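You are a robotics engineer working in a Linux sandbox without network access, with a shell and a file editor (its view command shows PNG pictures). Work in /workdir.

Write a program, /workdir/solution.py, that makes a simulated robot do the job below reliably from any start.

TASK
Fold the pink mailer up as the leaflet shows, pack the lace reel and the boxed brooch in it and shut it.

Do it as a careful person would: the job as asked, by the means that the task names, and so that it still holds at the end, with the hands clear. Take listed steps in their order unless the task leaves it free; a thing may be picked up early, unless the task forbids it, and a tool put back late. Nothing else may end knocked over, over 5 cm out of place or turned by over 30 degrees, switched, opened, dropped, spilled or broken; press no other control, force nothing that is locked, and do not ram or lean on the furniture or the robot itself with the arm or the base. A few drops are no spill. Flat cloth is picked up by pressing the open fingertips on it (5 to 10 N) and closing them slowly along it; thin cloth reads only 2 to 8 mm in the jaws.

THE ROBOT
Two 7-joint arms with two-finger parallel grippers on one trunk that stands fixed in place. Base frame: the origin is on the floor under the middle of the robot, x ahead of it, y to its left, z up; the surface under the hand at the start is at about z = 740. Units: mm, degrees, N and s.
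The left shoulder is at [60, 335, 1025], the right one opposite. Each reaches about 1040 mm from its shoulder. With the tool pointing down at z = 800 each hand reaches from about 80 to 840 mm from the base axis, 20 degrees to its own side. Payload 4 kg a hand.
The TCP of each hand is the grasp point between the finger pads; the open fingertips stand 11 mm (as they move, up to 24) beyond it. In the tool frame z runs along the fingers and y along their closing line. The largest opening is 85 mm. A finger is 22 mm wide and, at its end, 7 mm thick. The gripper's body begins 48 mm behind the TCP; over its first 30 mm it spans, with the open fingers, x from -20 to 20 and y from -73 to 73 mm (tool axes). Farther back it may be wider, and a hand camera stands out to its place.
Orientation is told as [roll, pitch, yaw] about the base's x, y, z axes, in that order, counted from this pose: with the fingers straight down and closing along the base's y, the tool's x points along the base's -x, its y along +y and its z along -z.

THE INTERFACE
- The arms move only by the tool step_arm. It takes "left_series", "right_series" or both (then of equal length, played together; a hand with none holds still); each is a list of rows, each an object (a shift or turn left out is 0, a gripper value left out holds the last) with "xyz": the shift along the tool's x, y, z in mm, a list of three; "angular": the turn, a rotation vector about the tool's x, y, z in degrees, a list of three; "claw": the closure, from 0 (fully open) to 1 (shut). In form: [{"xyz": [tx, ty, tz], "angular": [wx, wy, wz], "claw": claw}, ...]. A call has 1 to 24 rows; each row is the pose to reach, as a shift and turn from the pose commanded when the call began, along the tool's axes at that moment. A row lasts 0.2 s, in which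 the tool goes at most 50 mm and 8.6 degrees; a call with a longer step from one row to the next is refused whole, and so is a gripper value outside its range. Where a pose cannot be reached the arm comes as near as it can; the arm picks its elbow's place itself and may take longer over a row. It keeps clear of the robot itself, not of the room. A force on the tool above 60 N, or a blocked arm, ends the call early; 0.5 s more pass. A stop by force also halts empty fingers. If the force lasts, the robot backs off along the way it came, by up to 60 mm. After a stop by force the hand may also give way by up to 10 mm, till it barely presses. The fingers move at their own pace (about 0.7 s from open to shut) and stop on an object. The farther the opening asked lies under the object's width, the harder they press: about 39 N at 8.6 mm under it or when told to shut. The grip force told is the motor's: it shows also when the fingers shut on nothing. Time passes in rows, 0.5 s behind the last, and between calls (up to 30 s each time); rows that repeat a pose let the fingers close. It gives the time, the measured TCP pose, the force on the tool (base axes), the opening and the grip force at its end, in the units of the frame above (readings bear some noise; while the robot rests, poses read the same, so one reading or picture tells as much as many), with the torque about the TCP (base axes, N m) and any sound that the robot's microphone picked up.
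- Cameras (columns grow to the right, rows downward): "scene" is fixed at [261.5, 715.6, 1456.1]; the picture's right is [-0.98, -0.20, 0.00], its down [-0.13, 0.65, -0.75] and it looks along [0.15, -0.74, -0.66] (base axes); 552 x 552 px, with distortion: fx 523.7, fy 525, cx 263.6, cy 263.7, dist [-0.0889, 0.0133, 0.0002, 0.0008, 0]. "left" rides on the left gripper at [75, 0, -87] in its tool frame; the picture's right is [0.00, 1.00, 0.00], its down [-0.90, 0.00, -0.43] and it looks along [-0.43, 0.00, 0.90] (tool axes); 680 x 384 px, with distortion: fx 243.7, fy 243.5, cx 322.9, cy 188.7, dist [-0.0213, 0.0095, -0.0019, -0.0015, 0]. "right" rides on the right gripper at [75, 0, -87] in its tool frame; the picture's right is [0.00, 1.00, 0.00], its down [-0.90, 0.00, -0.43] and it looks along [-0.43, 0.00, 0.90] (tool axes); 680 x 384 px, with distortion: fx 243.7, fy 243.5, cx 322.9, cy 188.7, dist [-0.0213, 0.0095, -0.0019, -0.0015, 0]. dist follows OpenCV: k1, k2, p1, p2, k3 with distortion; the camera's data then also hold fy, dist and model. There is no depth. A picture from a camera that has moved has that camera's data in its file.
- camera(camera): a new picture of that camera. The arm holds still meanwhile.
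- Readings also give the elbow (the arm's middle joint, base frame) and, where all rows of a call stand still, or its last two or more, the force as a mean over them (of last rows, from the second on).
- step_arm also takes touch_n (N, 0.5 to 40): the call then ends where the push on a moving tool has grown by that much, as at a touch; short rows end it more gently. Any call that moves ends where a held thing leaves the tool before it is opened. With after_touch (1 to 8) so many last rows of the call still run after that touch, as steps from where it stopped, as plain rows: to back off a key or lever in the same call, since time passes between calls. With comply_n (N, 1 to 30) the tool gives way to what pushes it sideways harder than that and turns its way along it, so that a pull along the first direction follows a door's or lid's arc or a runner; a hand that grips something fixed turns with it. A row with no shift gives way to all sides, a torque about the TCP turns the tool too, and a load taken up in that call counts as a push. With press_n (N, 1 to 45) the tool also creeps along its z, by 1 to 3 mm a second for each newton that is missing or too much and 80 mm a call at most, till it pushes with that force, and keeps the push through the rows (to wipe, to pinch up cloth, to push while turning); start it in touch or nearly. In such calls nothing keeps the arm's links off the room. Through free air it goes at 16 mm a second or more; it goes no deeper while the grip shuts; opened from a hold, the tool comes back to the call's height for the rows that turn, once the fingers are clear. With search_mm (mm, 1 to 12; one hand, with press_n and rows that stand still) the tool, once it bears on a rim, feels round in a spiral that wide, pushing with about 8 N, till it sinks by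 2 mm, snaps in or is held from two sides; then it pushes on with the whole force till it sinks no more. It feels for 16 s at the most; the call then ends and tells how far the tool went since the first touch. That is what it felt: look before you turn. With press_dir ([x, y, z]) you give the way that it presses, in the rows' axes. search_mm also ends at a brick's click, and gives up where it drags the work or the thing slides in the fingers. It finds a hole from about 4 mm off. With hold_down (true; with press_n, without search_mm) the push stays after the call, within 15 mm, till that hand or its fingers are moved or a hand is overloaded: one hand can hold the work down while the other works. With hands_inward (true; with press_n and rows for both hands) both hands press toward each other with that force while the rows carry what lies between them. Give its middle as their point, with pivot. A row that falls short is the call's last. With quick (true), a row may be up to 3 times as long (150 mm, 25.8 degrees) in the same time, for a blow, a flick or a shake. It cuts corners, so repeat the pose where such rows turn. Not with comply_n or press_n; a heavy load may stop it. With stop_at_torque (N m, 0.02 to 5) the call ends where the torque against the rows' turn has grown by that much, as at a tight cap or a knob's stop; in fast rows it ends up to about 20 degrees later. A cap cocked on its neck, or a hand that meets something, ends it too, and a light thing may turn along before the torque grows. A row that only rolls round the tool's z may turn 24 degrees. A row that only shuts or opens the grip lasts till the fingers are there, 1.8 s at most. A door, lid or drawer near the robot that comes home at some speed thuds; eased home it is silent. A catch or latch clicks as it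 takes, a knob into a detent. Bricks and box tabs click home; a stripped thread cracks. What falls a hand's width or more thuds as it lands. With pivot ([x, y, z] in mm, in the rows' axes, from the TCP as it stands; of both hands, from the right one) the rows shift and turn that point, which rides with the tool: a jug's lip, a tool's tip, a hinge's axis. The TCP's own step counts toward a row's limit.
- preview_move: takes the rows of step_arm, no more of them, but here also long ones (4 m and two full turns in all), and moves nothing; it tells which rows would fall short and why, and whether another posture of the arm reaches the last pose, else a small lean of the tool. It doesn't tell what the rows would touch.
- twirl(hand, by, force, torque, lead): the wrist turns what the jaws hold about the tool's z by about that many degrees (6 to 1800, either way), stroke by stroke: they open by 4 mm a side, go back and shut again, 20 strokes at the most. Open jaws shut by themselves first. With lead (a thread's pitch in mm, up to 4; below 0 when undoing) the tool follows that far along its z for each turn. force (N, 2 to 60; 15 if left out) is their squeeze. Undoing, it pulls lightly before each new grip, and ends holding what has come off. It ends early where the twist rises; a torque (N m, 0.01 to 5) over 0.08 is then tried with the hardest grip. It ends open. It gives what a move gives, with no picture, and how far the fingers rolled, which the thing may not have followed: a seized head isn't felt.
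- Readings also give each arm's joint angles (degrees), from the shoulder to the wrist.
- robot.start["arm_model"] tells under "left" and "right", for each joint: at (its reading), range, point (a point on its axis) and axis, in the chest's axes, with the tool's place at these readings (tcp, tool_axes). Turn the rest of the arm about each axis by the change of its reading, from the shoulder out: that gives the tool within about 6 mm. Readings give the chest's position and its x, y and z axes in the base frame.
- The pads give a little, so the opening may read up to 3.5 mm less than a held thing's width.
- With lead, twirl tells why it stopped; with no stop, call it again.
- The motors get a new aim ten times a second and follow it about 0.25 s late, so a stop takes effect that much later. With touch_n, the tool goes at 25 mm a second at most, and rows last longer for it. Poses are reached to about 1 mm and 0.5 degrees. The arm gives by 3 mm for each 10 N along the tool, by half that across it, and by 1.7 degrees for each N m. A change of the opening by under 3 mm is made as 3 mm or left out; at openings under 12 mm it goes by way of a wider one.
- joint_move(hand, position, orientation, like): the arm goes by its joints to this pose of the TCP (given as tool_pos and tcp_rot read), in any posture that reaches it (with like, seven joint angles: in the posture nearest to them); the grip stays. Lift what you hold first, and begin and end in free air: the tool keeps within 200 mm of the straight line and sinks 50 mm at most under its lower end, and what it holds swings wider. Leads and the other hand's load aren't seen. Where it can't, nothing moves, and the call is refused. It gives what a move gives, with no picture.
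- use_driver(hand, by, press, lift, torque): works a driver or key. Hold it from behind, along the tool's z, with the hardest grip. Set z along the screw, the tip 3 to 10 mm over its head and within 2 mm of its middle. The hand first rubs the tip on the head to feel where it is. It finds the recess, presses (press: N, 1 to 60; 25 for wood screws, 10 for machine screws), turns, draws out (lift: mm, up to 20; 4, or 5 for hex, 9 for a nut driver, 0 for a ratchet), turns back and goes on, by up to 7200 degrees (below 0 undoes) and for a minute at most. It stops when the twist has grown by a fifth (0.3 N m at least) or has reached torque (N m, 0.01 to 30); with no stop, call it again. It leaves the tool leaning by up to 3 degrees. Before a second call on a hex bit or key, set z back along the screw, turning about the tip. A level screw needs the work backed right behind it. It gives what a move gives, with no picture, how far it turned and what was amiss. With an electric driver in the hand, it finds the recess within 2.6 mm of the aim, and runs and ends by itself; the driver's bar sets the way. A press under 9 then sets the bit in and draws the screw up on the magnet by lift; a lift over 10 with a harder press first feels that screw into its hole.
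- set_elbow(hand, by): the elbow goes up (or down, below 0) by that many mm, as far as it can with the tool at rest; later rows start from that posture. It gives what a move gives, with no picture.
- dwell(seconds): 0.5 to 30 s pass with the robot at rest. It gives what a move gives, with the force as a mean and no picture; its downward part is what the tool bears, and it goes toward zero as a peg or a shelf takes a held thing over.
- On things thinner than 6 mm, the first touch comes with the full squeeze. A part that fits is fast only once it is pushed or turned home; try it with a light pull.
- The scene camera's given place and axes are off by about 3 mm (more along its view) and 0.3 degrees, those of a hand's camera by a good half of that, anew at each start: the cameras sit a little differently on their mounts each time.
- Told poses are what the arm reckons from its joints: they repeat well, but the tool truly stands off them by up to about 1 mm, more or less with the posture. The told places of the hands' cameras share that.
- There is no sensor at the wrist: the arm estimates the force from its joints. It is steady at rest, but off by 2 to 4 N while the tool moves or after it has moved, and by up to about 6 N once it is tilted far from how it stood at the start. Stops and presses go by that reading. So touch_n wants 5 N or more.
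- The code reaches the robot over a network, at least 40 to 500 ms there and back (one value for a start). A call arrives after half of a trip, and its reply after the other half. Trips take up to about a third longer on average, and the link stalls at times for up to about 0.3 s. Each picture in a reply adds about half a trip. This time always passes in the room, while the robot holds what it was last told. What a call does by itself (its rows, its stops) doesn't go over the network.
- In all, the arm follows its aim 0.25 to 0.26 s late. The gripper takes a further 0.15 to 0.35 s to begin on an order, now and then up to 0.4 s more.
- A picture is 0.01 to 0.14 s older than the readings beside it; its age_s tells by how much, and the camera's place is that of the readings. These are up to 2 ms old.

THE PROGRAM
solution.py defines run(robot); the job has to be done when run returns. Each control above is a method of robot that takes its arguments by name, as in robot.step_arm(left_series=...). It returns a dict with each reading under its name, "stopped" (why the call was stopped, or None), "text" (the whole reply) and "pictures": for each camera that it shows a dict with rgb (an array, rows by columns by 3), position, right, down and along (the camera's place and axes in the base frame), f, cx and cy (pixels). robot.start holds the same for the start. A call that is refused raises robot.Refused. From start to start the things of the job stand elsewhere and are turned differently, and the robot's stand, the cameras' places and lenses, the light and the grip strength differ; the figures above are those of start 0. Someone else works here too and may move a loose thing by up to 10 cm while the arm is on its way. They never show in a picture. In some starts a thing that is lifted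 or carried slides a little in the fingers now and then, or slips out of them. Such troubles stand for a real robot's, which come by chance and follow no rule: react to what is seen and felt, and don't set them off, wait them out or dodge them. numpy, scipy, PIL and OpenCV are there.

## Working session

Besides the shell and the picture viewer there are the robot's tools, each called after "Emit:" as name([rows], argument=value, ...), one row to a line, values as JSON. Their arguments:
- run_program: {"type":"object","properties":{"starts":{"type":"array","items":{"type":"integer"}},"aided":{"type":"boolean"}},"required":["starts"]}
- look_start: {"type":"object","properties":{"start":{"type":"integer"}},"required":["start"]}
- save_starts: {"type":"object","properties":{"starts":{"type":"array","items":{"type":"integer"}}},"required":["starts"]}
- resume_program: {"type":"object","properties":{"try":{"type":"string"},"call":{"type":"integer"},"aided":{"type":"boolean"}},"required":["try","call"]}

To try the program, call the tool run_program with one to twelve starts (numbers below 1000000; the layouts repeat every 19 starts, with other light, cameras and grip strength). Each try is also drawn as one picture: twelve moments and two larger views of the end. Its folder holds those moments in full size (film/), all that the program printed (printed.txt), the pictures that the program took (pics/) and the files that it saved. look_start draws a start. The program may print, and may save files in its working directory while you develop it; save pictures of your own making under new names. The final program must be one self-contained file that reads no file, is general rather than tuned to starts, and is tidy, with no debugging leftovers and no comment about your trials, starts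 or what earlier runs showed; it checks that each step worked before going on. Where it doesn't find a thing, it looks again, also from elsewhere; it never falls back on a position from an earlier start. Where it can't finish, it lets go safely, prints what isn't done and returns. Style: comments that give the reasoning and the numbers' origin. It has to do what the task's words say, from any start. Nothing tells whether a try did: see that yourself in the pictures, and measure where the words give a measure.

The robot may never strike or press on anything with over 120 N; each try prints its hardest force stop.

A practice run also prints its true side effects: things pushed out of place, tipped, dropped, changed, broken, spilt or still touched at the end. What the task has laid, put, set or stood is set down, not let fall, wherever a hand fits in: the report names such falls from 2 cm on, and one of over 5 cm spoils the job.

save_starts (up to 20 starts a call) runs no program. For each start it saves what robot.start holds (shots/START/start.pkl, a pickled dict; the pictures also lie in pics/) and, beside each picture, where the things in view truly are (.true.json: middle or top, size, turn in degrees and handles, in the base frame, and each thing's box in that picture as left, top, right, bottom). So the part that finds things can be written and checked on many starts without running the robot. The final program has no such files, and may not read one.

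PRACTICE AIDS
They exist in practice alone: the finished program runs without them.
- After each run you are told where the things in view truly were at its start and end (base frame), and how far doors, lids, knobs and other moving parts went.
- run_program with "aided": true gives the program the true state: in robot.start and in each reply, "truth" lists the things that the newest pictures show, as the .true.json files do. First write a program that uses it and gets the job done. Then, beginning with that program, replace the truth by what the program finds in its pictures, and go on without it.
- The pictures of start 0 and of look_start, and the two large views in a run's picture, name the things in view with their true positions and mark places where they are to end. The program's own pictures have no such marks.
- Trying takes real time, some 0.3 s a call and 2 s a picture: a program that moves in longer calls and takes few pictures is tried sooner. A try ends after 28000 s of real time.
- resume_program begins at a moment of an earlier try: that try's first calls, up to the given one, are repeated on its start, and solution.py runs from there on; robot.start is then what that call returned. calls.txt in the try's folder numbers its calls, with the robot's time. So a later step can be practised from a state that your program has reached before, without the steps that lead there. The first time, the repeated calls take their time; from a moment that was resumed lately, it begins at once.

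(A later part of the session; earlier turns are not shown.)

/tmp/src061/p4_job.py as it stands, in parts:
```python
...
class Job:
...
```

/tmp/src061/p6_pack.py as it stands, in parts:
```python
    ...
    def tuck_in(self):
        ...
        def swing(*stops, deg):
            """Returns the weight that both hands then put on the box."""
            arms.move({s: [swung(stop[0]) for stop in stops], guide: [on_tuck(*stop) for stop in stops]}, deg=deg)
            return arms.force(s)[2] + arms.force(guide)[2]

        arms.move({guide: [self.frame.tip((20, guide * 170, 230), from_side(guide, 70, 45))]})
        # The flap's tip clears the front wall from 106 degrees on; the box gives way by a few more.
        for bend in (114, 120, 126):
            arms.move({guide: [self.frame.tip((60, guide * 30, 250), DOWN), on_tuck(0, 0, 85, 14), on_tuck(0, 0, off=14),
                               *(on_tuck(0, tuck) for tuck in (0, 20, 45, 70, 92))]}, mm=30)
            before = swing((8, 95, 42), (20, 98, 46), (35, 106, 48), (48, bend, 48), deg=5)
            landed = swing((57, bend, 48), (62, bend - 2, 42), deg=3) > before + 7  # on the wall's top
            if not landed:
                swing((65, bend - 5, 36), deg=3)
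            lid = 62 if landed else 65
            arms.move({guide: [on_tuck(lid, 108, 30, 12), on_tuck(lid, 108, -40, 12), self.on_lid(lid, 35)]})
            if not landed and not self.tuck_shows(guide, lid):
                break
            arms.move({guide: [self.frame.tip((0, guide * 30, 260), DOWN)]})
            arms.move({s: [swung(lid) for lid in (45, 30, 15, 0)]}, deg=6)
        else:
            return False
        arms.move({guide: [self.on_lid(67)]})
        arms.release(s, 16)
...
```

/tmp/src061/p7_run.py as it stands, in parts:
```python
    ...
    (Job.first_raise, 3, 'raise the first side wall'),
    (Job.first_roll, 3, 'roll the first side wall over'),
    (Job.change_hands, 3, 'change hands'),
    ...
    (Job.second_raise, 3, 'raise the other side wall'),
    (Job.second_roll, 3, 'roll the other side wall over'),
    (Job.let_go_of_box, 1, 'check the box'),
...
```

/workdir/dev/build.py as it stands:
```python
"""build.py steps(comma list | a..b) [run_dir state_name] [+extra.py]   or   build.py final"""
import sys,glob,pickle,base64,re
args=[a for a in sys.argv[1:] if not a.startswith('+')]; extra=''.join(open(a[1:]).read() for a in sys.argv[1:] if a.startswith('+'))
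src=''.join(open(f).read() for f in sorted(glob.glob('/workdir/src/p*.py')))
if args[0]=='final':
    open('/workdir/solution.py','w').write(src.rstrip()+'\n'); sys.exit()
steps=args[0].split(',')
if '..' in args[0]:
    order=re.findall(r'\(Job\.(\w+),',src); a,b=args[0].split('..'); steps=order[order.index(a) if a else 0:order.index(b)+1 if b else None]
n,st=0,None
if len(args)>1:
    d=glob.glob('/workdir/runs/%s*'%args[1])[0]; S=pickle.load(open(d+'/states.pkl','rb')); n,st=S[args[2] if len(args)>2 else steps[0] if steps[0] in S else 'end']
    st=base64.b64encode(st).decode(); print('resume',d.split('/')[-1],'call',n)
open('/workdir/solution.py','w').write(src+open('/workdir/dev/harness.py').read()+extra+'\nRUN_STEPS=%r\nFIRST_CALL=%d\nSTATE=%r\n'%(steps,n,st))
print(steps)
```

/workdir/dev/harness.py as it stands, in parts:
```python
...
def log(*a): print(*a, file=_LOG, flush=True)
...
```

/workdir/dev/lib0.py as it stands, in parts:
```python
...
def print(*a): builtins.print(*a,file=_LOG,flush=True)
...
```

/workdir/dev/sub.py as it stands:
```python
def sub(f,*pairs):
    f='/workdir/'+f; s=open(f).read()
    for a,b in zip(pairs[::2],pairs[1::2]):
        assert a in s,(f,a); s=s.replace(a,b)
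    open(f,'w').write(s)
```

Emit:
run_program(starts=[4,3], aided=true)

```text
start 4: the program ran to its end; ended at 414 s after 178 calls; force stops 0; side effects: none; picture: runs/061_start4/film.png
truly, at the start (base frame, mm): pink mailer middle [507.0, -117.0, 741.0], turned -54.0 degrees; lace reel middle [497.0, 167.0, 749.0], turned -171.0 degrees; pink mailer inside top [510.0, -114.0, 743.0], turned -54.0 degrees; boxed brooch middle [546.0, -477.0, 749.0], turned 76.0 degrees; pink mailer left inner wall middle [399.0, 32.0, 741.0], turned to -0.0 degrees (shut 90.0, open 0.0); pink mailer left wall top middle [419.0, 5.0, 741.0], turned to -0.0 degrees (shut 90.0, open 0.0); pink mailer left back ear middle [513.0, 14.0, 741.0], turned to 0.0 degrees (shut 90.0, open 0.0); pink mailer left outer wall middle [440.0, -24.0, 741.0], turned to -0.0 degrees (shut 90.0, open 0.0); pink mailer right inner wall middle [615.0, -265.0, 741.0], turned to -0.0 degrees (shut 90.0, open 0.0); pink mailer left lid wing middle [584.0, 57.0, 741.0], turned to 0.0 degrees (shut 90.0, open 0.0); pink mailer right front ear middle [501.0, -248.0, 741.0], turned to -0.0 degrees (shut 90.0, open 0.0); pink mailer right wall top middle [595.0, -238.0, 741.0], turned to -0.0 degrees (shut 90.0, open 0.0); pink mailer left front ear middle [381.0, -82.0, 741.0], turned to -0.0 degrees (shut 90.0, open 0.0); pink mailer back wall middle [575.0, -68.0, 741.0], turned to -0.0 degrees (shut 90.0, open 0.0); pink mailer right outer wall middle [575.0, -210.0, 741.0], turned to -0.0 degrees (shut 90.0, open 0.0); pink mailer lid middle [640.0, -20.0, 741.0], turned to -0.0 degrees (shut 90.0, open 0.0)
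truly, at the end (base frame, mm): pink mailer left wall top middle [502.0, -64.0, 804.0], turned to 94.6 degrees (shut 90.0, open 0.0); pink mailer right wall top middle [507.0, -224.0, 804.0], turned to 93.9 degrees (shut 90.0, open 0.0); pink mailer left outer wall middle [502.0, -61.0, 773.0], turned to 89.6 degrees (shut 90.0, open 0.0); pink mailer right outer wall middle [507.0, -228.0, 773.0], turned to 89.6 degrees (shut 90.0, open 0.0); pink mailer left inner wall middle [502.0, -68.0, 773.0], turned to 84.8 degrees (shut 90.0, open 0.0); pink mailer left lid wing middle [504.0, -78.0, 780.0], turned to 103.3 degrees (shut 90.0, open 0.0); pink mailer right lid wing middle [508.0, -216.0, 779.0], turned to 91.4 degrees (shut 90.0, open 0.0); pink mailer right inner wall middle [507.0, -221.0, 773.0], turned to 85.5 degrees (shut 90.0, open 0.0); pink mailer lid middle [505.0, -144.0, 802.0], turned to 91.5 degrees (shut 90.0, open 0.0); pink mailer front wall middle [453.0, -146.0, 773.0], turned to 89.2 degrees (shut 90.0, open 0.0); pink mailer tuck flap middle [456.0, -146.0, 772.0], turned to 88.1 degrees (shut 90.0, open 0.0); pink mailer back wall middle [555.0, -143.0, 773.0], turned to 91.2 degrees (shut 90.0, open 0.0)
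truly, parts that move: pink mailer left inner wall turns from 90 (shut) to 0 (open) degrees: -0 at the start, -0 to 108.8 on the way, 84.8 at the end; pink mailer left wall top turns from 90 (shut) to 0 (open) degrees: -0 at the start, -0.1 to 99.2 on the way, 94.6 at the end; pink mailer left back ear turns from 90 (shut) to 0 (open) degrees: 0 at the start, -0.1 to 164.9 on the way, 89.5 at the end; pink mailer left outer wall turns from 90 (shut) to 0 (open) degrees: -0 at the start, -0.5 to 90.4 on the way, 89.6 at the end; pink mailer right inner wall turns from 90 (shut) to 0 (open) degrees: -0 at the start, -0 to 109 on the way, 85.5 at the end; pink mailer left lid wing turns from 90 (shut) to 0 (open) degrees: 0 at the start, 0 to 172 on the way, 103.3 at the end; pink mailer right front ear turns from 90 (shut) to 0 (open) degrees: -0 at the start, -76.6 to 162.7 on the way, 89.4 at the end; pink mailer right wall top turns from 90 (shut) to 0 (open) degrees: -0 at the start, -0 to 98.9 on the way, 93.9 at the end

start 3: the program ran to its end; ended at 310 s after 164 calls; force stops 0; side effects: none; picture: runs/061_start3/film.png
truly, at the start (base frame, mm): pink mailer middle [433.0, 31.0, 741.0], turned -94.0 degrees; lace reel middle [435.0, 324.0, 749.0], turned 53.0 degrees; pink mailer inside top [437.0, 30.0, 743.0], turned -94.0 degrees; boxed brooch middle [514.0, -252.0, 749.0], turned -164.0 degrees; pink mailer left inner wall middle [446.0, 214.0, 741.0], turned to -0.0 degrees (shut 90.0, open 0.0); pink mailer left wall top middle [444.0, 180.0, 741.0], turned to -0.0 degrees (shut 90.0, open 0.0); pink mailer right wall top middle [422.0, -119.0, 741.0], turned to -0.0 degrees (shut 90.0, open 0.0); pink mailer left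 back ear middle [522.0, 127.0, 741.0], turned to 0.0 degrees (shut 90.0, open 0.0); pink mailer left outer wall middle [441.0, 145.0, 741.0], turned to -0.0 degrees (shut 90.0, open 0.0); pink mailer right inner wall middle [419.0, -153.0, 741.0], turned to -0.0 degrees (shut 90.0, open 0.0); pink mailer right outer wall middle [424.0, -84.0, 741.0], turned to -0.0 degrees (shut 90.0, open 0.0); pink mailer right back ear middle [507.0, -78.0, 741.0], turned to 0.0 degrees (shut 90.0, open 0.0); pink mailer right front ear middle [344.0, -66.0, 741.0], turned to -0.0 degrees (shut 90.0, open 0.0); pink mailer left lid wing middle [604.0, 113.0, 741.0], turned to 0.0 degrees (shut 90.0, open 0.0); pink mailer left front ear middle [359.0, 139.0, 741.0], turned to -0.0 degrees (shut 90.0, open 0.0); pink mailer right lid wing middle [590.0, -76.0, 741.0], turned to 0.0 degrees (shut 90.0, open 0.0)
truly, at the end (base frame, mm): pink mailer right wall top middle [451.0, -46.0, 804.0], turned to 94.3 degrees (shut 90.0, open 0.0); pink mailer left wall top middle [458.0, 114.0, 805.0], turned to 90.2 degrees (shut 90.0, open 0.0); pink mailer right outer wall middle [451.0, -50.0, 773.0], turned to 89.6 degrees (shut 90.0, open 0.0); pink mailer left outer wall middle [459.0, 117.0, 773.0], turned to 89.6 degrees (shut 90.0, open 0.0); pink mailer right lid wing middle [453.0, -36.0, 779.0], turned to 95.9 degrees (shut 90.0, open 0.0); pink mailer right inner wall middle [451.0, -43.0, 773.0], turned to 85.0 degrees (shut 90.0, open 0.0); pink mailer left inner wall middle [458.0, 110.0, 774.0], turned to 89.1 degrees (shut 90.0, open 0.0); pink mailer left lid wing middle [459.0, 100.0, 780.0], turned to 103.3 degrees (shut 90.0, open 0.0); pink mailer lid middle [455.0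, 34.0, 802.0], turned to 91.5 degrees (shut 90.0, open 0.0); pink mailer front wall middle [403.0, 36.0, 773.0], turned to 89.2 degrees (shut 90.0, open 0.0); pink mailer tuck flap middle [406.0, 36.0, 772.0], turned to 88.1 degrees (shut 90.0, open 0.0); pink mailer back wall middle [506.0, 31.0, 773.0], turned to 91.2 degrees (shut 90.0, open 0.0)
truly, parts that move: pink mailer left inner wall turns from 90 (shut) to 0 (open) degrees: -0 at the start, -0 to 110.2 on the way, 89.1 at the end; pink mailer left wall top turns from 90 (shut) to 0 (open) degrees: -0 at the start, -0 to 98.8 on the way, 90.2 at the end; pink mailer right wall top turns from 90 (shut) to 0 (open) degrees: -0 at the start, -0 to 98.9 on the way, 94.3 at the end; pink mailer left back ear turns from 90 (shut) to 0 (open) degrees: 0 at the start, 0 to 160.8 on the way, 89.5 at the end; pink mailer left outer wall turns from 90 (shut) to 0 (open) degrees: -0 at the start, -0.1 to 90.1 on the way, 89.6 at the end; pink mailer right inner wall turns from 90 (shut) to 0 (open) degrees: -0 at the start, -0 to 108.6 on the way, 85 at the end; pink mailer right outer wall turns from 90 (shut) to 0 (open) degrees: -0 at the start, -0 to 90.3 on the way, 89.6 at the end; pink mailer right back ear turns from 90 (shut) to 0 (open) degrees: 0 at the start, -1.3 to 161.9 on the way, 89.5 at the end
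```

```bash
cd /workdir; cp -r src /tmp/src061; sed -n '34,400p' runs/061_start4/log.txt | cut -c1-170 | sed -E 's/ +$//' | awk 'NR<=62 || /!!|tuck|swing:|shut_lid|ALL|true|fold_wing|creases|sight|hold_/' 
```

```text
37 t100 hold_back_wa:888 r F2,-1,0 e2 g0 [469 -154 2 t0]
== hold_back_wall done; call 37; frame [ 468.7 -154.1    2.6] err [-0.3 -0.1  0.6]
38 t103 move_in:898 l F-1,2,5 e1 g3 r F2,0,0 e1 g0 [500 -152 0 t0]
39 t105 move_in:900 l F-4,5,18 e1 g3 z24.5 G16 [500 -153 0 t0]
   sight [-2.4  1.9  0.1] +- [0.4 0.5 0.2] n155 fw 94(91) l -0(1)
== move_in done; call 40; frame [ 497.6 -151.1    0.1] err [-2.4  1.9  0.1]
41 t110 swing_flap:930 r F1,-4,-1 e0 g0 [499 -152 -1 t0] rbe=160
42 t111 swing_flap:933 l F-3,1,19 e2 g3 r F0,-4,0 e0 g0 [500 -153 -1 t0]
43 t114 swing_flap:934 r F3,-2,0 e1 g0  rbe=88
44 t119 swing_flap:930 r F4,-3,0 e1 g0 [502 -152 0 t0] fw=80 rbe=94 rfe=163
45 t120 swing_flap:933 l F-1,3,20 e2 g3 r F4,-3,0 e1 g0
46 t123 swing_flap:934 r F2,0,0 e1 g0  rbe=88 rfe=91
47 t125 fold_ears:952 r F3,-2,0 e1 g0
   sight [-1.7 -0.2  0.2] +- [0.3 0.5 0.1] n174 fw 82(80) rbe 82(88) rfe 84(91)
49 t131 fold_ears:960 r F3,-1,0 e0 g0 [503 -153 0 t0]
== first_ears done; call 49; frame [ 500.3 -152.2    0.2] err [-2.7  0.8  0.2]
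50 t134 raise_side:983 l F0,-1,5 e9 g3 r F3,-2,0 e0 g0 [503 -150 0 t6] fw=92 liw=3 lwt=3
51 t135 raise_side:984 r F3,-2,0 e0 g0
52 t136 raise_side:985 l F-2,3,6 e2 g3 [504 -151 0 t1] liw=-0 lwt=-0 riw=4 row=9 rwt=5
53 t138 raise_side:986 l F-7,6,20 e1 g3 z20.3 G15 [504 -152 0 t0]
54 t142 raise_side:987 r F0,-5,8 e5 g0 [503 -151 -1 t0] rbe=90 riw=24 row=90 rwt=68
55 t145 raise_side:990 r F2,-2,0 e1 g0 [504 -152 -1 t0] riw=9 rwt=33
   creases row 46(90) rwt 37(33) riw 4(9)
== first_raise done; call 56; frame [ 500.3 -152.2    0.2] err [-3.7 -0.2  1.2]
57 t148 roll_side:1011 r F2,-2,0 e1 g0
58 t152 roll_side:1013 r F2,-2,0 e1 g50  row=45
59 t154 roll_side:1014 r F2,-4,0 e0 g50  riw=13 row=90 rwt=50
60 t157 roll_side:1015 r F1,0,2 e1 g34 [504 -152 0 t0] riw=50 rwt=99
61 t160 roll_side:1016 r F2,-1,5 e3 g9 [505 -153 0 t0] rfe=90 riw=109 rwt=71
62 t162 roll_side:1018 r F2,-1,-1 e0 g30  riw=102 rwt=77
63 t164 roll_side:1020 r F0,-1,0 e0 g0 [505 -154 0 t0]
64 t166 roll_side:1021 r F-2,-1,14 e4 g0 z90.9 G14  riw=85 rwt=95 HEARD click
65 t167 roll_side:1024 r F2,-1,-1 e6 g0
== first_roll done; call 65; frame [ 500.3 -152.2    0.2] err [-4.7  1.8  0.2]
66 t171 change_hands:1035 r F2,-2,1 e1 g35
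67 t174 change_hands:1036 r F6,0,-1 e3 g3 [504 -153 -1 t0] fw=89
68 t175 change_hands:1041 r F3,-1,12 e3 g3 z57.3 G16
69 t177 change_hands:1042 l F2,0,10 e1 g30
70 t179 change_hands:1043 l F-1,1,0 e9 g0 [503 -153 0 t0]
   sight [-2.2 -0.9 -0.3] +- [0.9 0.5 0.3] n123 lfe -38(-41)
== change_hands done; call 71; frame [ 500.8 -153.9   -0.3] err [-2.2 -0.9 -0.3]
72 t184 swing_flap:930 l F-3,0,2 e1 g0 [502 -153 0 t0] lbe=165
73 t186 swing_flap:933 l F-2,0,2 e1 g0 r F2,-1,11 e3 g3
74 t188 swing_flap:934 l F-2,1,2 e1 g0  lbe=93
75 t193 swing_flap:930 l F1,2,1 e1 g0 [504 -156 -1 t0] lfe=159
76 t194 swing_flap:933 l F0,2,1 e1 g0 r F4,-5,10 e4 g3 [504 -155 -1 t0]
77 t197 swing_flap:934 l F0,2,0 e2 g0 [503 -155 0 t0] lfe=88
78 t198 fold_ears:952 l F-1,1,0 e1 g0
   sight [-2.1 -1.2 -0.3] +- [0.7 0.6 0.3] n138 fw 90(90) lbe 83(93) lfe 84(88)
80 t201 fold_ears:960 l F1,2,1 e2 g0
== second_ears done; call 80; frame [ 500.9 -156.2   -0.3] err [-2.1 -1.2 -0.3]
81 t204 raise_side:983 l F0,2,1 e2 g0 r F2,-1,-2 e3 g3 [501 -158 0 t8]
82 t205 raise_side:984 l F0,0,2 e2 g0
83 t207 raise_side:985 r F2,-4,1 e1 g3 [503 -155 0 t0] liw=5 low=11 lwt=6
84 t208 raise_side:986 r F1,-4,12 e1 g3 z56.6 G17
85 t213 raise_side:987 l F1,0,2 e3 g0  lfe=90 liw=11 low=90 lwt=83
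86 t215 raise_side:990 l F-1,-1,0 e2 g0  lfe=88 liw=2 lwt=41
   creases low 46(90) lwt 47(41) liw -5(2)
== second_raise done; call 87; frame [ 500.9 -156.2   -0.3] err [-2.1 -1.2 -0.3]
88 t217 roll_side:1011 l F-2,0,1 e2 g0
89 t220 roll_side:1013 l F-1,2,1 e2 g50  low=45
90 t223 roll_side:1014 l F-3,2,0 e1 g50  lfe=90 liw=4 low=90 lwt=57
!! second_roll did not work
   sight [-2.5 -0.6  0.4] +- [0.3 0.3 0.2] n199 l 2(0) low 90(90) row 89(90)
    lace reel true [18. 24. 12.] -170.0 0 seen [19.2 22.9  0. ] 0.0
    boxed brooch true [  42. -323.    9.] 76.0 0 seen [  40.1 -323.7    0. ] -15.0
    lace reel true [18. 24. 12.] -170.0 0 seen [19.2 22.9  0. ] 0.0
    boxed brooch true [-11. -33.  12.] 90.0 0 seen [ -9.2 -32.9   0. ] 1.0
134 t317 hold_lid:1180 l F-3,3,-1 e2 g0 r F2,-1,0 e1 g0
   sight [-2.4 -0.4  0.5] +- [0.3 0.3 0.2] n193 l 0(0)
138 t324 hold_lid:1188 r F2,-3,0 e1 g36
139 t326 hold_lid:1189 r F3,-3,1 e0 g3 [502 -155 0 t0]
140 t328 hold_lid:1193 r F2,-4,10 e1 g3 z119.8 G15 [502 -155 0 t1]
== hold_lid done; call 140; frame [ 501.6 -154.4    0.5] err [-0.4  0.6  0.5]
141 t330 hold_wing:1203 l F0,1,2 e1 g0 [503 -155 0 t1] l=2
144 t338 hold_wing:1205 l F0,3,2 e1 g50 [502 -155 1 t1] llw=122
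145 t340 hold_wing:1206 l F-1,0,0 e1 g6 [504 -154 -1 t0] llw=172
146 t342 hold_wing:1211 l F-4,2,13 e1 g6 z131.0 G21 [504 -154 -1 t1]
== hold_wing done; call 146; frame [ 501.6 -154.4    0.5] err [-2.4 -0.4  1.5]
147 t343 fold_wing:1218 r F3,-2,1 e3 g30
148 t345 fold_wing:1219 r F3,-2,0 e1 g30
152 t355 fold_wing:1222 r F4,-2,0 e1 g0
   creases rlw 96(92)
== fold_wing done; call 153; frame [ 501.6 -154.4    0.5] err [-2.4 -1.4  1.5]
154 t359 tuck_in:1255 r F2,-1,-1 e1 g0
155 t362 tuck_in:1258 r F4,-3,4 e2 g0  l=4 tf=90
156 t366 swing:1252 l F0,-1,6 e3 g6 r F0,0,2 e1 g0 [510 -153 0 t0] l=50 tf=105
157 t368 swing:1252 l F3,3,14 e6 g6 r F-2,-1,4 e1 g0 [510 -153 1 t1] bw=91 l=56
158 t369 tuck_in:1265 r F1,-2,0 e0 g0 [510 -153 0 t2] fw=86 tf=102
159 t371 tuck_in:1268 r F1,0,-1 e0 g0 [510 -154 0 t2]
160 t374 tuck_in:1269 l F-1,3,7 e1 g6 [509 -154 1 t2] fw=89 l=3 tf=58
161 t378 tuck_in:1258 r F3,0,3 e1 g0 [509 -155 1 t1] tf=91
162 t381 swing:1252 l F2,2,5 e2 g6 r F1,-2,2 e1 g0 [510 -154 1 t0] l=48 tf=112
163 t383 swing:1252 l F1,0,5 e2 g6 r F-1,-1,1 e0 g0 [510 -153 2 t0] l=61 tf=110
164 t384 swing:1252 l F2,0,3 e3 g6 r F1,-2,-1 e1 g0 [511 -153 2 t0] l=65 tf=106
165 t386 tuck_in:1265 r F0,-1,0 e1 g0 [509 -153 2 t0]
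   tuck_shows False
167 t388 tuck_in:1272 r F3,-3,5 e2 g0 [508 -153 2 t0] l=66
168 t389 tuck_in:1273 l F-1,1,3 e3 g15 [508 -154 2 t0] llw=154
169 t391 tuck_in:1274 l F-2,2,0 e4 g16 [505 -145 2 t0] llw=103
== tuck_in done; call 169; frame [ 501.6 -154.4    0.5] err [-3.4 -9.4 -1.5]
170 t393 shut_lid:1283 r F3,-1,3 e1 g0 [504 -144 2 t0] l=87 tf=92
171 t395 shut_lid:1284 r F0,-2,10 e5 g0 z86.4 G10  l=92 tf=88
172 t400 shut_lid:1285 l F-3,2,0 e3 g16 r F0,-2,10 e0 g0
173 t401 shut_lid:1286 r F0,-1,-1 e4 g0
174 t406 shut_lid:1287 l F-1,0,1 e3 g0 r F3,-2,1 e0 g0
175 t410 shut_lid:1288 l F-1,0,1 e3 g0 r F3,-1,1 e0 g0
   sight [-2.4 -0.4  0. ] +- [0.3 0.3 0.2] n206 l 90(92)
== shut_lid done; call 177; frame [ 501.6 -144.4    2. ] err [-2.4 -0.4  0. ]
    lace reel true [18.8 23.4 12. ] -169.0 0 seen [19.3 12.1  0. ] 0.0
    boxed brooch true [-11.2 -33.6  12. ] 92.0 0 seen [-10.7 -42.9   0. ] 1.0
ALL DONE bw=91 fw=89 l=92 lbe=90 lfe=89 liw=85 llw=103 low=90 lwt=95 rbe=90 rfe=89 riw=86 rlw=91 row=90 rwt=94 tf=88
```

```bash
cd /workdir && grep -E '!!|==|tuck|swing:|ALL|true|creases|sight|HEARD|STOP|TEXT| J\[' runs/061_start3/log.txt | cut -c1-170 | sed -E 's/ +$//'
```

```text
1 t1 survey:673 l F0,1,1 e0 g85 J[-16  12 -41 100   8  72 152] r F0,0,-1 e0 g85 J[  0  18 -42  93  12  74 137] [433 31 -4 t0]
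2 t11 take_posture:606 l F0,-1,0 e13 g85 J[ 43  24  39  87 164 -93  -2] r F-1,1,-1 e0 g85 J[  0  18 -42  93  12  74 137]
3 t23 take_posture:606 l F0,0,0 e0 g85 r F-2,2,1 e73 g85 J[ 43  24  39  87 164 -93  -2]
== survey done; call 5; frame [431.8  29.5  -4.1] err [-1.2 -1.5 -0.1]
== place_blank done; call 14; frame [416.6  32.7   1.6] err [-0.4  0.7  0.6]
   sight [-0.3  1.7  0.5] +- [0.2 0.2 0.1] n375 bw 37(38) l -0(0) fw 2(1)
== crease_back done; call 22; frame [414.7  35.7   1.5] err [-0.3  1.7  0.5]
   sight [-1.6  1.1  0.3] +- [0.3 0.4 0.1] n201 fw 97(91) bw 37(37)
== fold_front done; call 30; frame [416.4  34.1   2.3] err [-1.6  1.1  0.3]
== hold_back_wall done; call 37; frame [416.4  34.1   2.3] err [0.4 0.1 0.3]
   sight [-1.4 -0.1  0.1] +- [0.4 0.5 0.2] n134 fw 95(90) l 2(0)
== move_in done; call 40; frame [449.6  32.9   0.1] err [-1.4 -0.1  0.1]
   sight [-1.5  1.4  0.5] +- [0.3 0.4 0.1] n182 fw 80(79) lbe 81(68) lfe 84(88)
== first_ears done; call 49; frame [455.5  34.4  -1.5] err [-1.5  1.4  0.5]
   creases low 46(90) lwt 48(43) liw -4(2)
== first_raise done; call 56; frame [455.5  34.4  -1.5] err [ 0.5  2.4 -1.5]
64 t134 roll_side:1021 l F-3,-1,14 e4 g0 z91.2 G14  liw=89 lwt=91 HEARD click
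== first_roll done; call 65; frame [455.5  34.4  -1.5] err [-0.5  0.4 -1.5]
   sight [-2.1  2.8  0.5] +- [0.8 0.4 0.3] n129 rfe -33(-36)
== change_hands done; call 71; frame [453.9  36.8  -0.5] err [-2.1  2.8  0.5]
   sight [-1.9  1.8 -0.2] +- [0.7 0.5 0.3] n139 fw 92(90) rbe 84(88) rfe 84(90)
== second_ears done; call 80; frame [454.1  33.8  -1.2] err [-1.9  1.8 -0.2]
   creases row 46(90) rwt 46(42) riw -2(2)
== second_raise done; call 87; frame [454.1  33.8  -1.2] err [-1.9  1.8  0.8]
95 t193 roll_side:1021 r F-2,3,13 e6 g0 z89.5 G17  riw=85 rwt=95 HEARD click
== second_roll done; call 96; frame [454.1  33.8  -1.2] err [-1.9  1.8  0.8]
   sight [-1.1  0.7  0.4] +- [0.3 0.3 0.2] n198 l 2(0) low 89(90) row 90(90)
== let_go_of_box done; call 100; frame [454.9  32.7  -1.6] err [-1.1  0.7  0.4]
== pack_reel done; call 113; frame [454.9  32.7  -1.6] err [-1.1  0.7  0.4]
    lace reel true [20.  28.7 12. ] 51.0 0 seen [20.2 28.6  0. ] 0.0
    boxed brooch true [  67.9 -281.8    9. ] -164.0 0 seen [  66. -285.    0.] 17.0
== pack_brooch done; call 126; frame [454.9  32.7  -1.6] err [-1.1  0.7  0.4]
    lace reel true [20.  28.7 12. ] 51.0 0 seen [20.2 28.6  0. ] 0.0
    boxed brooch true [ -9.9 -31.4  12. ] 178.0 0 seen [-10.1 -31.3   0. ] -3.0
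   sight [-1.2  0.8  0.3] +- [0.3 0.3 0.2] n204 l 2(0)
== hold_lid done; call 132; frame [454.8  32.8  -1.7] err [-1.2  0.8  0.3]
== hold_wing done; call 138; frame [454.8  32.8  -1.7] err [-1.2  0.8 -0.7]
   creases rlw 96(96)
== fold_wing done; call 145; frame [454.8  32.8  -1.7] err [ 1.8 -1.2  1.3]
146 t277 tuck_in:1255 r F-2,-1,0 e1 g0
147 t280 tuck_in:1258 r F2,0,3 e3 g0  l=2 tf=88
148 t283 swing:1252 l F1,-2,8 e1 g6 r F-3,0,1 e1 g0 [456 33 -3 t0] l=48 tf=113
149 t285 swing:1252 l F4,-2,10 e2 g6 r F-4,1,1 e1 g0 [457 33 -2 t0] l=62 tf=111
150 t286 swing:1252 l F4,-2,9 e2 g6 r F-4,0,0 e0 g0 [457 34 -2 t0] l=64 tf=108
151 t288 tuck_in:1265 r F-1,1,-1 e1 g0 [456 33 -2 t0] tf=106
   tuck_shows False
153 t288 tuck_in:1272 r F-1,1,0 e2 g0 [455 34 -2 t0]
154 t290 tuck_in:1273 l F1,0,2 e3 g16 [455 33 -2 t0] llw=152
155 t291 tuck_in:1274 l F-2,-3,3 e0 g16 [455 34 -3 t0] fw=89 llw=103
== tuck_in done; call 155; frame [454.8  32.8  -1.7] err [-0.2 -1.2  1.3]
   sight [-1.7  0.9  0.4] +- [0.3 0.3 0.2] n214 l 90(92)
== shut_lid done; call 163; frame [453.3  34.9  -2.6] err [-1.7  0.9  0.4]
    lace reel true [19.5 29.1 12. ] 50.0 0 seen [21.3 26.9  0. ] 0.0
    boxed brooch true [-10.4 -31.6  12. ] 177.0 0 seen [ -7.9 -33.5   0. ] -3.0
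== clear_hands done; call 164; frame [453.3  34.9  -2.6] err [-1.7  0.9  0.4]
ALL DONE bw=91 fw=89 l=92 lbe=90 lfe=89 liw=89 llw=103 low=90 lwt=90 rbe=90 rfe=89 riw=85 rlw=96 row=90 rwt=94 tf=88
```

View /workdir/runs/061_start4/film.png

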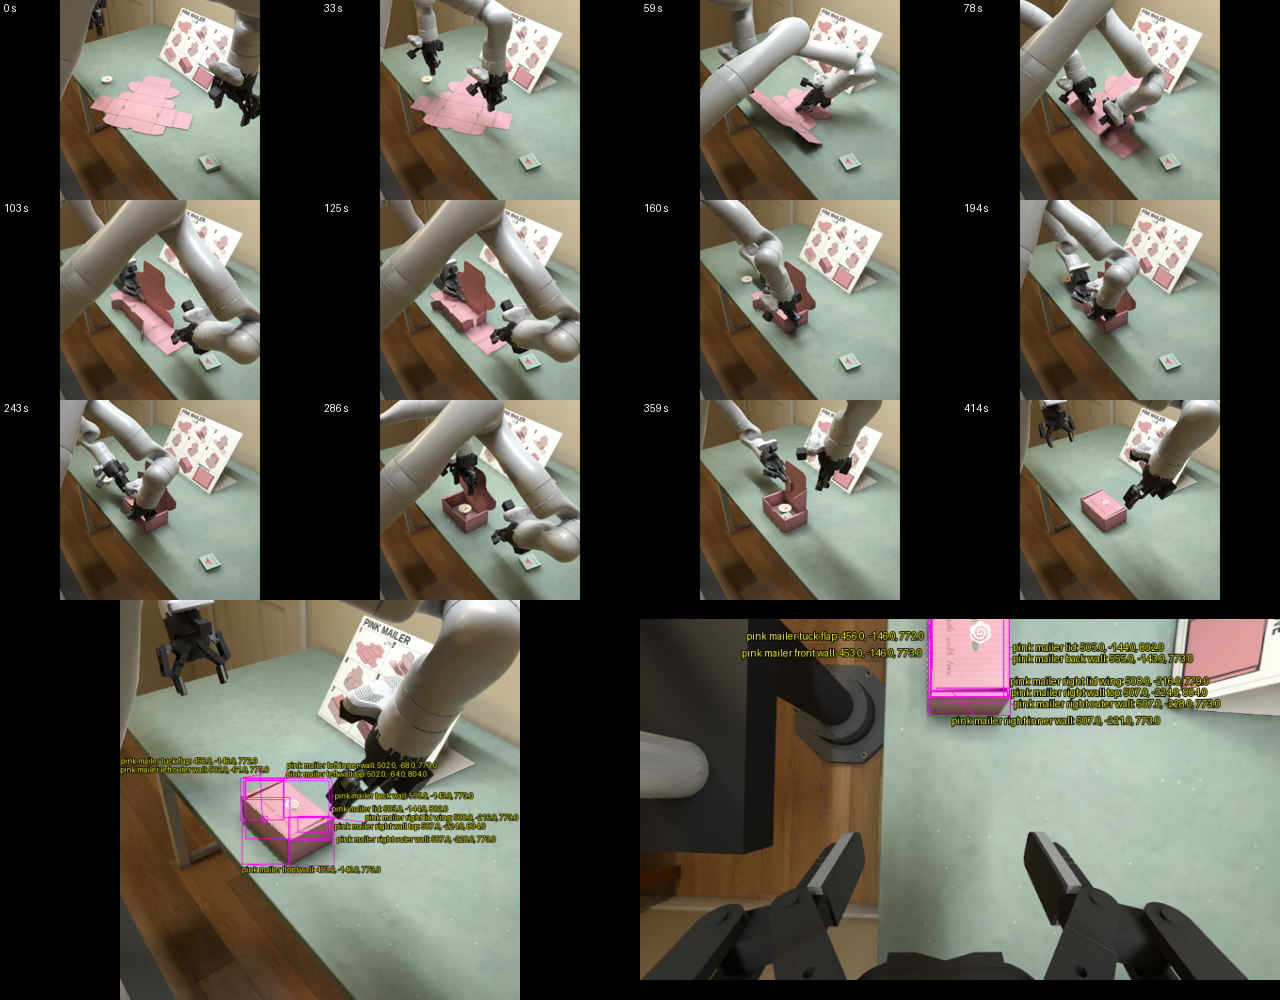

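```bash
cd /workdir && grep -A22 '^90 t' runs/061_start4/log.txt | cut -c1-170 | sed -E 's/ +$//'; echo; sed -n '/== move_in/,/== first_roll/p' runs/061_start3/log.txt | cut -c1-150 | sed -E 's/ +$//'; sed -n '/== second_raise/,/== second_roll/p' runs/061_start3/log.txt | cut -c1-150 | sed -E 's/ +$//'
```

```text
90 t223 roll_side:1014 l F-3,2,0 e1 g50  lfe=90 liw=4 low=90 lwt=57
91 t226 roll_side:1015 l F1,0,2 e2 g36 [504 -155 0 t0] liw=46 lwt=99  STOP stopped in row 8 (left hand): the held thing left the tool; the commanded pose i
92 t227 roll_side:1015 l F1,3,2 e2 g33  liw=49
93 t229 roll_side:1016 l F2,-2,3 e4 g21 [503 -155 0 t0] lbe=89 liw=77 lwt=88
94 t232 roll_side:1018 l F-1,0,2 e1 g30 [503 -154 0 t0] lfe=88 liw=39 low=51 lwt=55
!! second_roll did not work
95 t236 roll_side:1011 l F0,1,2 e1 g0
96 t239 roll_side:1013 l F-2,1,0 e1 g50  low=40
97 t243 roll_side:1014 l F-2,2,1 e1 g50 [503 -156 0 t0] lfe=89 low=88
98 t245 roll_side:1015 l F2,1,1 e1 g34  liw=61 low=90 lwt=89
99 t248 roll_side:1016 l F-2,0,2 e2 g10 [504 -155 0 t0] liw=109 lwt=71
100 t250 roll_side:1018 l F0,0,1 e1 g30  liw=100 lwt=79
101 t252 roll_side:1020 l F1,0,0 e1 g0
102 t255 roll_side:1021 l F-1,-1,15 e6 g0 z89.4 G14  liw=85 lwt=95 HEARD click
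103 t256 roll_side:1024 l F2,0,-2 e10 g0 [504 -154 0 t0]
== second_roll done; call 103; frame [ 500.9 -156.2   -0.3] err [-3.1 -2.2 -0.3]
104 t258 let_go_of_bo:1049 r F2,-2,0 e2 g35
105 t262 let_go_of_bo:1050 l F1,1,-1 e1 g0 r F3,-1,0 e1 g0
   sight [-2.5 -0.6  0.4] +- [0.3 0.3 0.2] n199 l 2(0) low 90(90) row 89(90)
== let_go_of_box done; call 107; frame [ 501.5 -154.6    0.4] err [-2.5 -0.6  0.4]
108 t267 pick_up:1119 l F0,0,0 e1 g85
   fit round 0.85 [494. 165.   0.] [497.0, 167.0, 749.0]
110 t269 pick_up:1119 l F1,1,-2 e1 g85

== move_in done; call 40; frame [449.6  32.9   0.1] err [-1.4 -0.1  0.1]
41 t88 swing_flap:930 l F-2,-1,2 e1 g0 [450 33 1 t0] lbe=161
42 t90 swing_flap:933 l F-2,-1,3 e2 g0 r F-2,-4,19 e6 g3 [451 33 0 t0]
43 t92 swing_flap:934 l F0,-2,3 e1 g0  lbe=87
44 t96 swing_flap:930 l F0,-1,4 e1 g0 [455 31 0 t0] fw=80 lbe=88 lfe=161
45 t97 swing_flap:933 l F0,-2,5 e1 g0 r F0,-5,19 e7 g3
46 t99 swing_flap:934 l F1,-3,2 e1 g0 [457 33 -2 t0] lbe=68 lfe=88 rbe=-1 rfe=-36
47 t100 fold_ears:952 l F1,-1,2 e1 g0
   sight [-1.5  1.4  0.5] +- [0.3 0.4 0.1] n182 fw 80(79) lbe 81(68) lfe 84(88)
49 t105 fold_ears:960 l F1,-2,3 e1 g0
== first_ears done; call 49; frame [455.5  34.4  -1.5] err [-1.5  1.4  0.5]
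50 t107 raise_side:983 l F0,-2,3 e2 g0 r F0,-1,-1 e6 g3 [456 30 -1 t7] bw=86 fw=91 riw=2 row=3 rwt=2
51 t108 raise_side:984 l F0,-1,4 e1 g0 [455 30 -1 t7]
52 t109 raise_side:985 r F-2,0,2 e1 g3 [455 32 -1 t0] bw=90 liw=4 low=10 lwt=5 row=1
53 t110 raise_side:986 r F-6,-4,21 e1 g3 z26.1 G19  rbe=0
54 t114 raise_side:987 l F0,-1,4 e1 g0 [455 32 0 t0] lbe=90 lfe=90 liw=10 low=90 lwt=88
55 t117 raise_side:990 l F0,-2,3 e1 g0  liw=2 lwt=43
   creases low 46(90) lwt 48(43) liw -4(2)
== first_raise done; call 56; frame [455.5  34.4  -1.5] err [ 0.5  2.4 -1.5]
57 t119 roll_side:1011 l F0,-2,2 e1 g0
58 t122 roll_side:1013 l F-1,-2,2 e1 g50  low=45
59 t124 roll_side:1014 l F0,-1,4 e0 g50  low=90 lwt=59
60 t127 roll_side:1015 l F1,-2,3 e1 g34  liw=52 lwt=99
61 t129 roll_side:1016 l F1,-3,8 e3 g10 [456 34 0 t0] liw=110 lwt=70
62 t131 roll_side:1018 l F-1,0,1 e0 g30  liw=102 lwt=77
63 t132 roll_side:1020 l F0,0,1 e1 g0
64 t134 roll_side:1021 l F-3,-1,14 e4 g0 z91.2 G14  liw=89 lwt=91 HEARD click
65 t135 roll_side:1024 l F0,-1,1 e5 g0
== first_roll done; call 65; frame [455.5  34.4  -1.5] err [-0.5  0.4 -1.5]
== second_raise done; call 87; frame [454.1  33.8  -1.2] err [-1.9  1.8  0.8]
88 t177 roll_side:1011 r F0,-1,-1 e1 g0
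89 t180 roll_side:1013 r F0,-1,1 e1 g50  row=45
90 t182 roll_side:1014 r F0,-3,0 e1 g50  riw=4 row=90 rwt=59
91 t185 roll_side:1015 r F0,0,1 e0 g35 [456 33 -1 t0] riw=48 rwt=99
92 t187 roll_side:1016 r F-4,-2,7 e2 g10 [456 32 -1 t0] riw=109 rwt=72
93 t189 roll_side:1018 r F-1,1,-2 e2 g30  riw=101 rwt=78
94 t190 roll_side:1020 r F-1,2,1 e2 g0
95 t193 roll_side:1021 r F-2,3,13 e6 g0 z89.5 G17  riw=85 rwt=95 HEARD click
96 t193 roll_side:1024 r F-1,1,0 e8 g0 [456 32 -2 t0]
== second_roll done; call 96; frame [454.1  33.8  -1.2] err [-1.9  1.8  0.8]
```

```bash
cd /workdir && python - <<'E'
exec(open('dev/sub.py').read())
sub('src/p6_pack.py','''            landed = swing((57, bend, 48), (62, bend - 2, 42), deg=3) > before + 7  # on the wall's top
            if not landed:
                swing((65, bend - 5, 36), deg=3)
            lid = 62 if landed else 65
''','''            for lid, stops in ((62, [(57, bend, 48), (62, bend - 2, 42)]), (65, [(65, bend - 5, 36)])):
                landed = swing(*stops, deg=3) > before + 7  # on the wall's top, it adds 10 N or more
                if landed:
                    break
''')
sub('src/p7_run.py',"(Job.first_roll, 3,","(Job.first_roll, 4,","(Job.second_roll, 3,","(Job.second_roll, 4,")
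E
cat > dev/S <<'E'
#!/usr/bin/env python3
import sys,glob,re
for d in sorted(glob.glob('/workdir/runs/%s*'%sys.argv[1])):
    try: L=open(d+'/log.txt').read().splitlines()
    except Exception: continue
    print('#',d.split('/')[-1]); errs=[]; out=[]
    for i,l in enumerate(L):
        l=l.rstrip()
        m=re.match(r' +sight \[(.*?)\].* n(\d+)',l)
        if m: errs.append('%s/%s'%(','.join('%.0f'%float(x) for x in m.group(1).split()),m.group(2))); continue
        F=[max(abs(int(v)) for v in f) for f in re.findall(r'F(-?\d+),(-?\d+),(-?\d+)',l)]
        if l.startswith('== shut_lid') : out+=[x.split('seen')[0] for x in L[i+1:i+3] if 'true' in x]
        if l.startswith('== hold_back_wall'): out.append('grip '+' '.join(re.findall(r'z[\d.]+ G\d+',''.join(L[i:i+4]))))
        if re.search(r'^!!|STOP (?!.*held thing)|TEXT|ELBOW|Error|Failed|ALL DONE|swing:.*l=6[0-3]|tuck_shows True|line \d+',l) or (F and max(F)>36) or ('take_posture' in l and int(l.split()[0])>6): out.append(l[:190])
    print('  sights',' '.join(errs)); print('\n'.join('  '+o for o in out))
E
chmod +x dev/S; dev/S 061; python dev/build.py .. >/dev/null
```

```text
# 061_start3
  sights -0,2,0/375 -2,1,0/201 -1,-0,0/134 -2,1,0/182 -2,3,0/129 -2,2,-0/139 -1,1,0/198 -1,1,0/204 -2,1,0/214
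  grip z26.5 G18
  149 t285 swing:1252 l F4,-2,10 e2 g6 r F-4,1,1 e1 g0 [457 33 -2 t0] l=62 tf=111
      lace reel true [19.5 29.1 12. ] 50.0 0 
      boxed brooch true [-10.4 -31.6  12. ] 177.0 0 
  ALL DONE bw=91 fw=89 l=92 lbe=90 lfe=89 liw=89 llw=103 low=90 lwt=90 rbe=90 rfe=89 riw=85 rlw=96 row=90 rwt=94 tf=88
# 061_start4
  sights -0,-1,0/347 -1,-1,-0/202 -2,2,0/155 -2,-0,0/174 -2,-1,-0/123 -2,-1,-0/138 -2,-1,0/199 -2,-0,0/193 -2,-0,0/206
  grip z24.5 G16
  !! second_roll did not work
  135 t320 take_posture:606 l F-2,0,0 e0 g0 J[ 23  43  29 118  92 -68 -28] r F2,-1,0 e1 g0
  163 t383 swing:1252 l F1,0,5 e2 g6 r F-1,-1,1 e0 g0 [510 -153 2 t0] l=61 tf=110
      lace reel true [18.8 23.4 12. ] -169.0 0 
      boxed brooch true [-11.2 -33.6  12. ] 92.0 0 
  ALL DONE bw=91 fw=89 l=92 lbe=90 lfe=89 liw=85 llw=103 low=90 lwt=95 rbe=90 rfe=89 riw=86 rlw=91 row=90 rwt=94 tf=88
```

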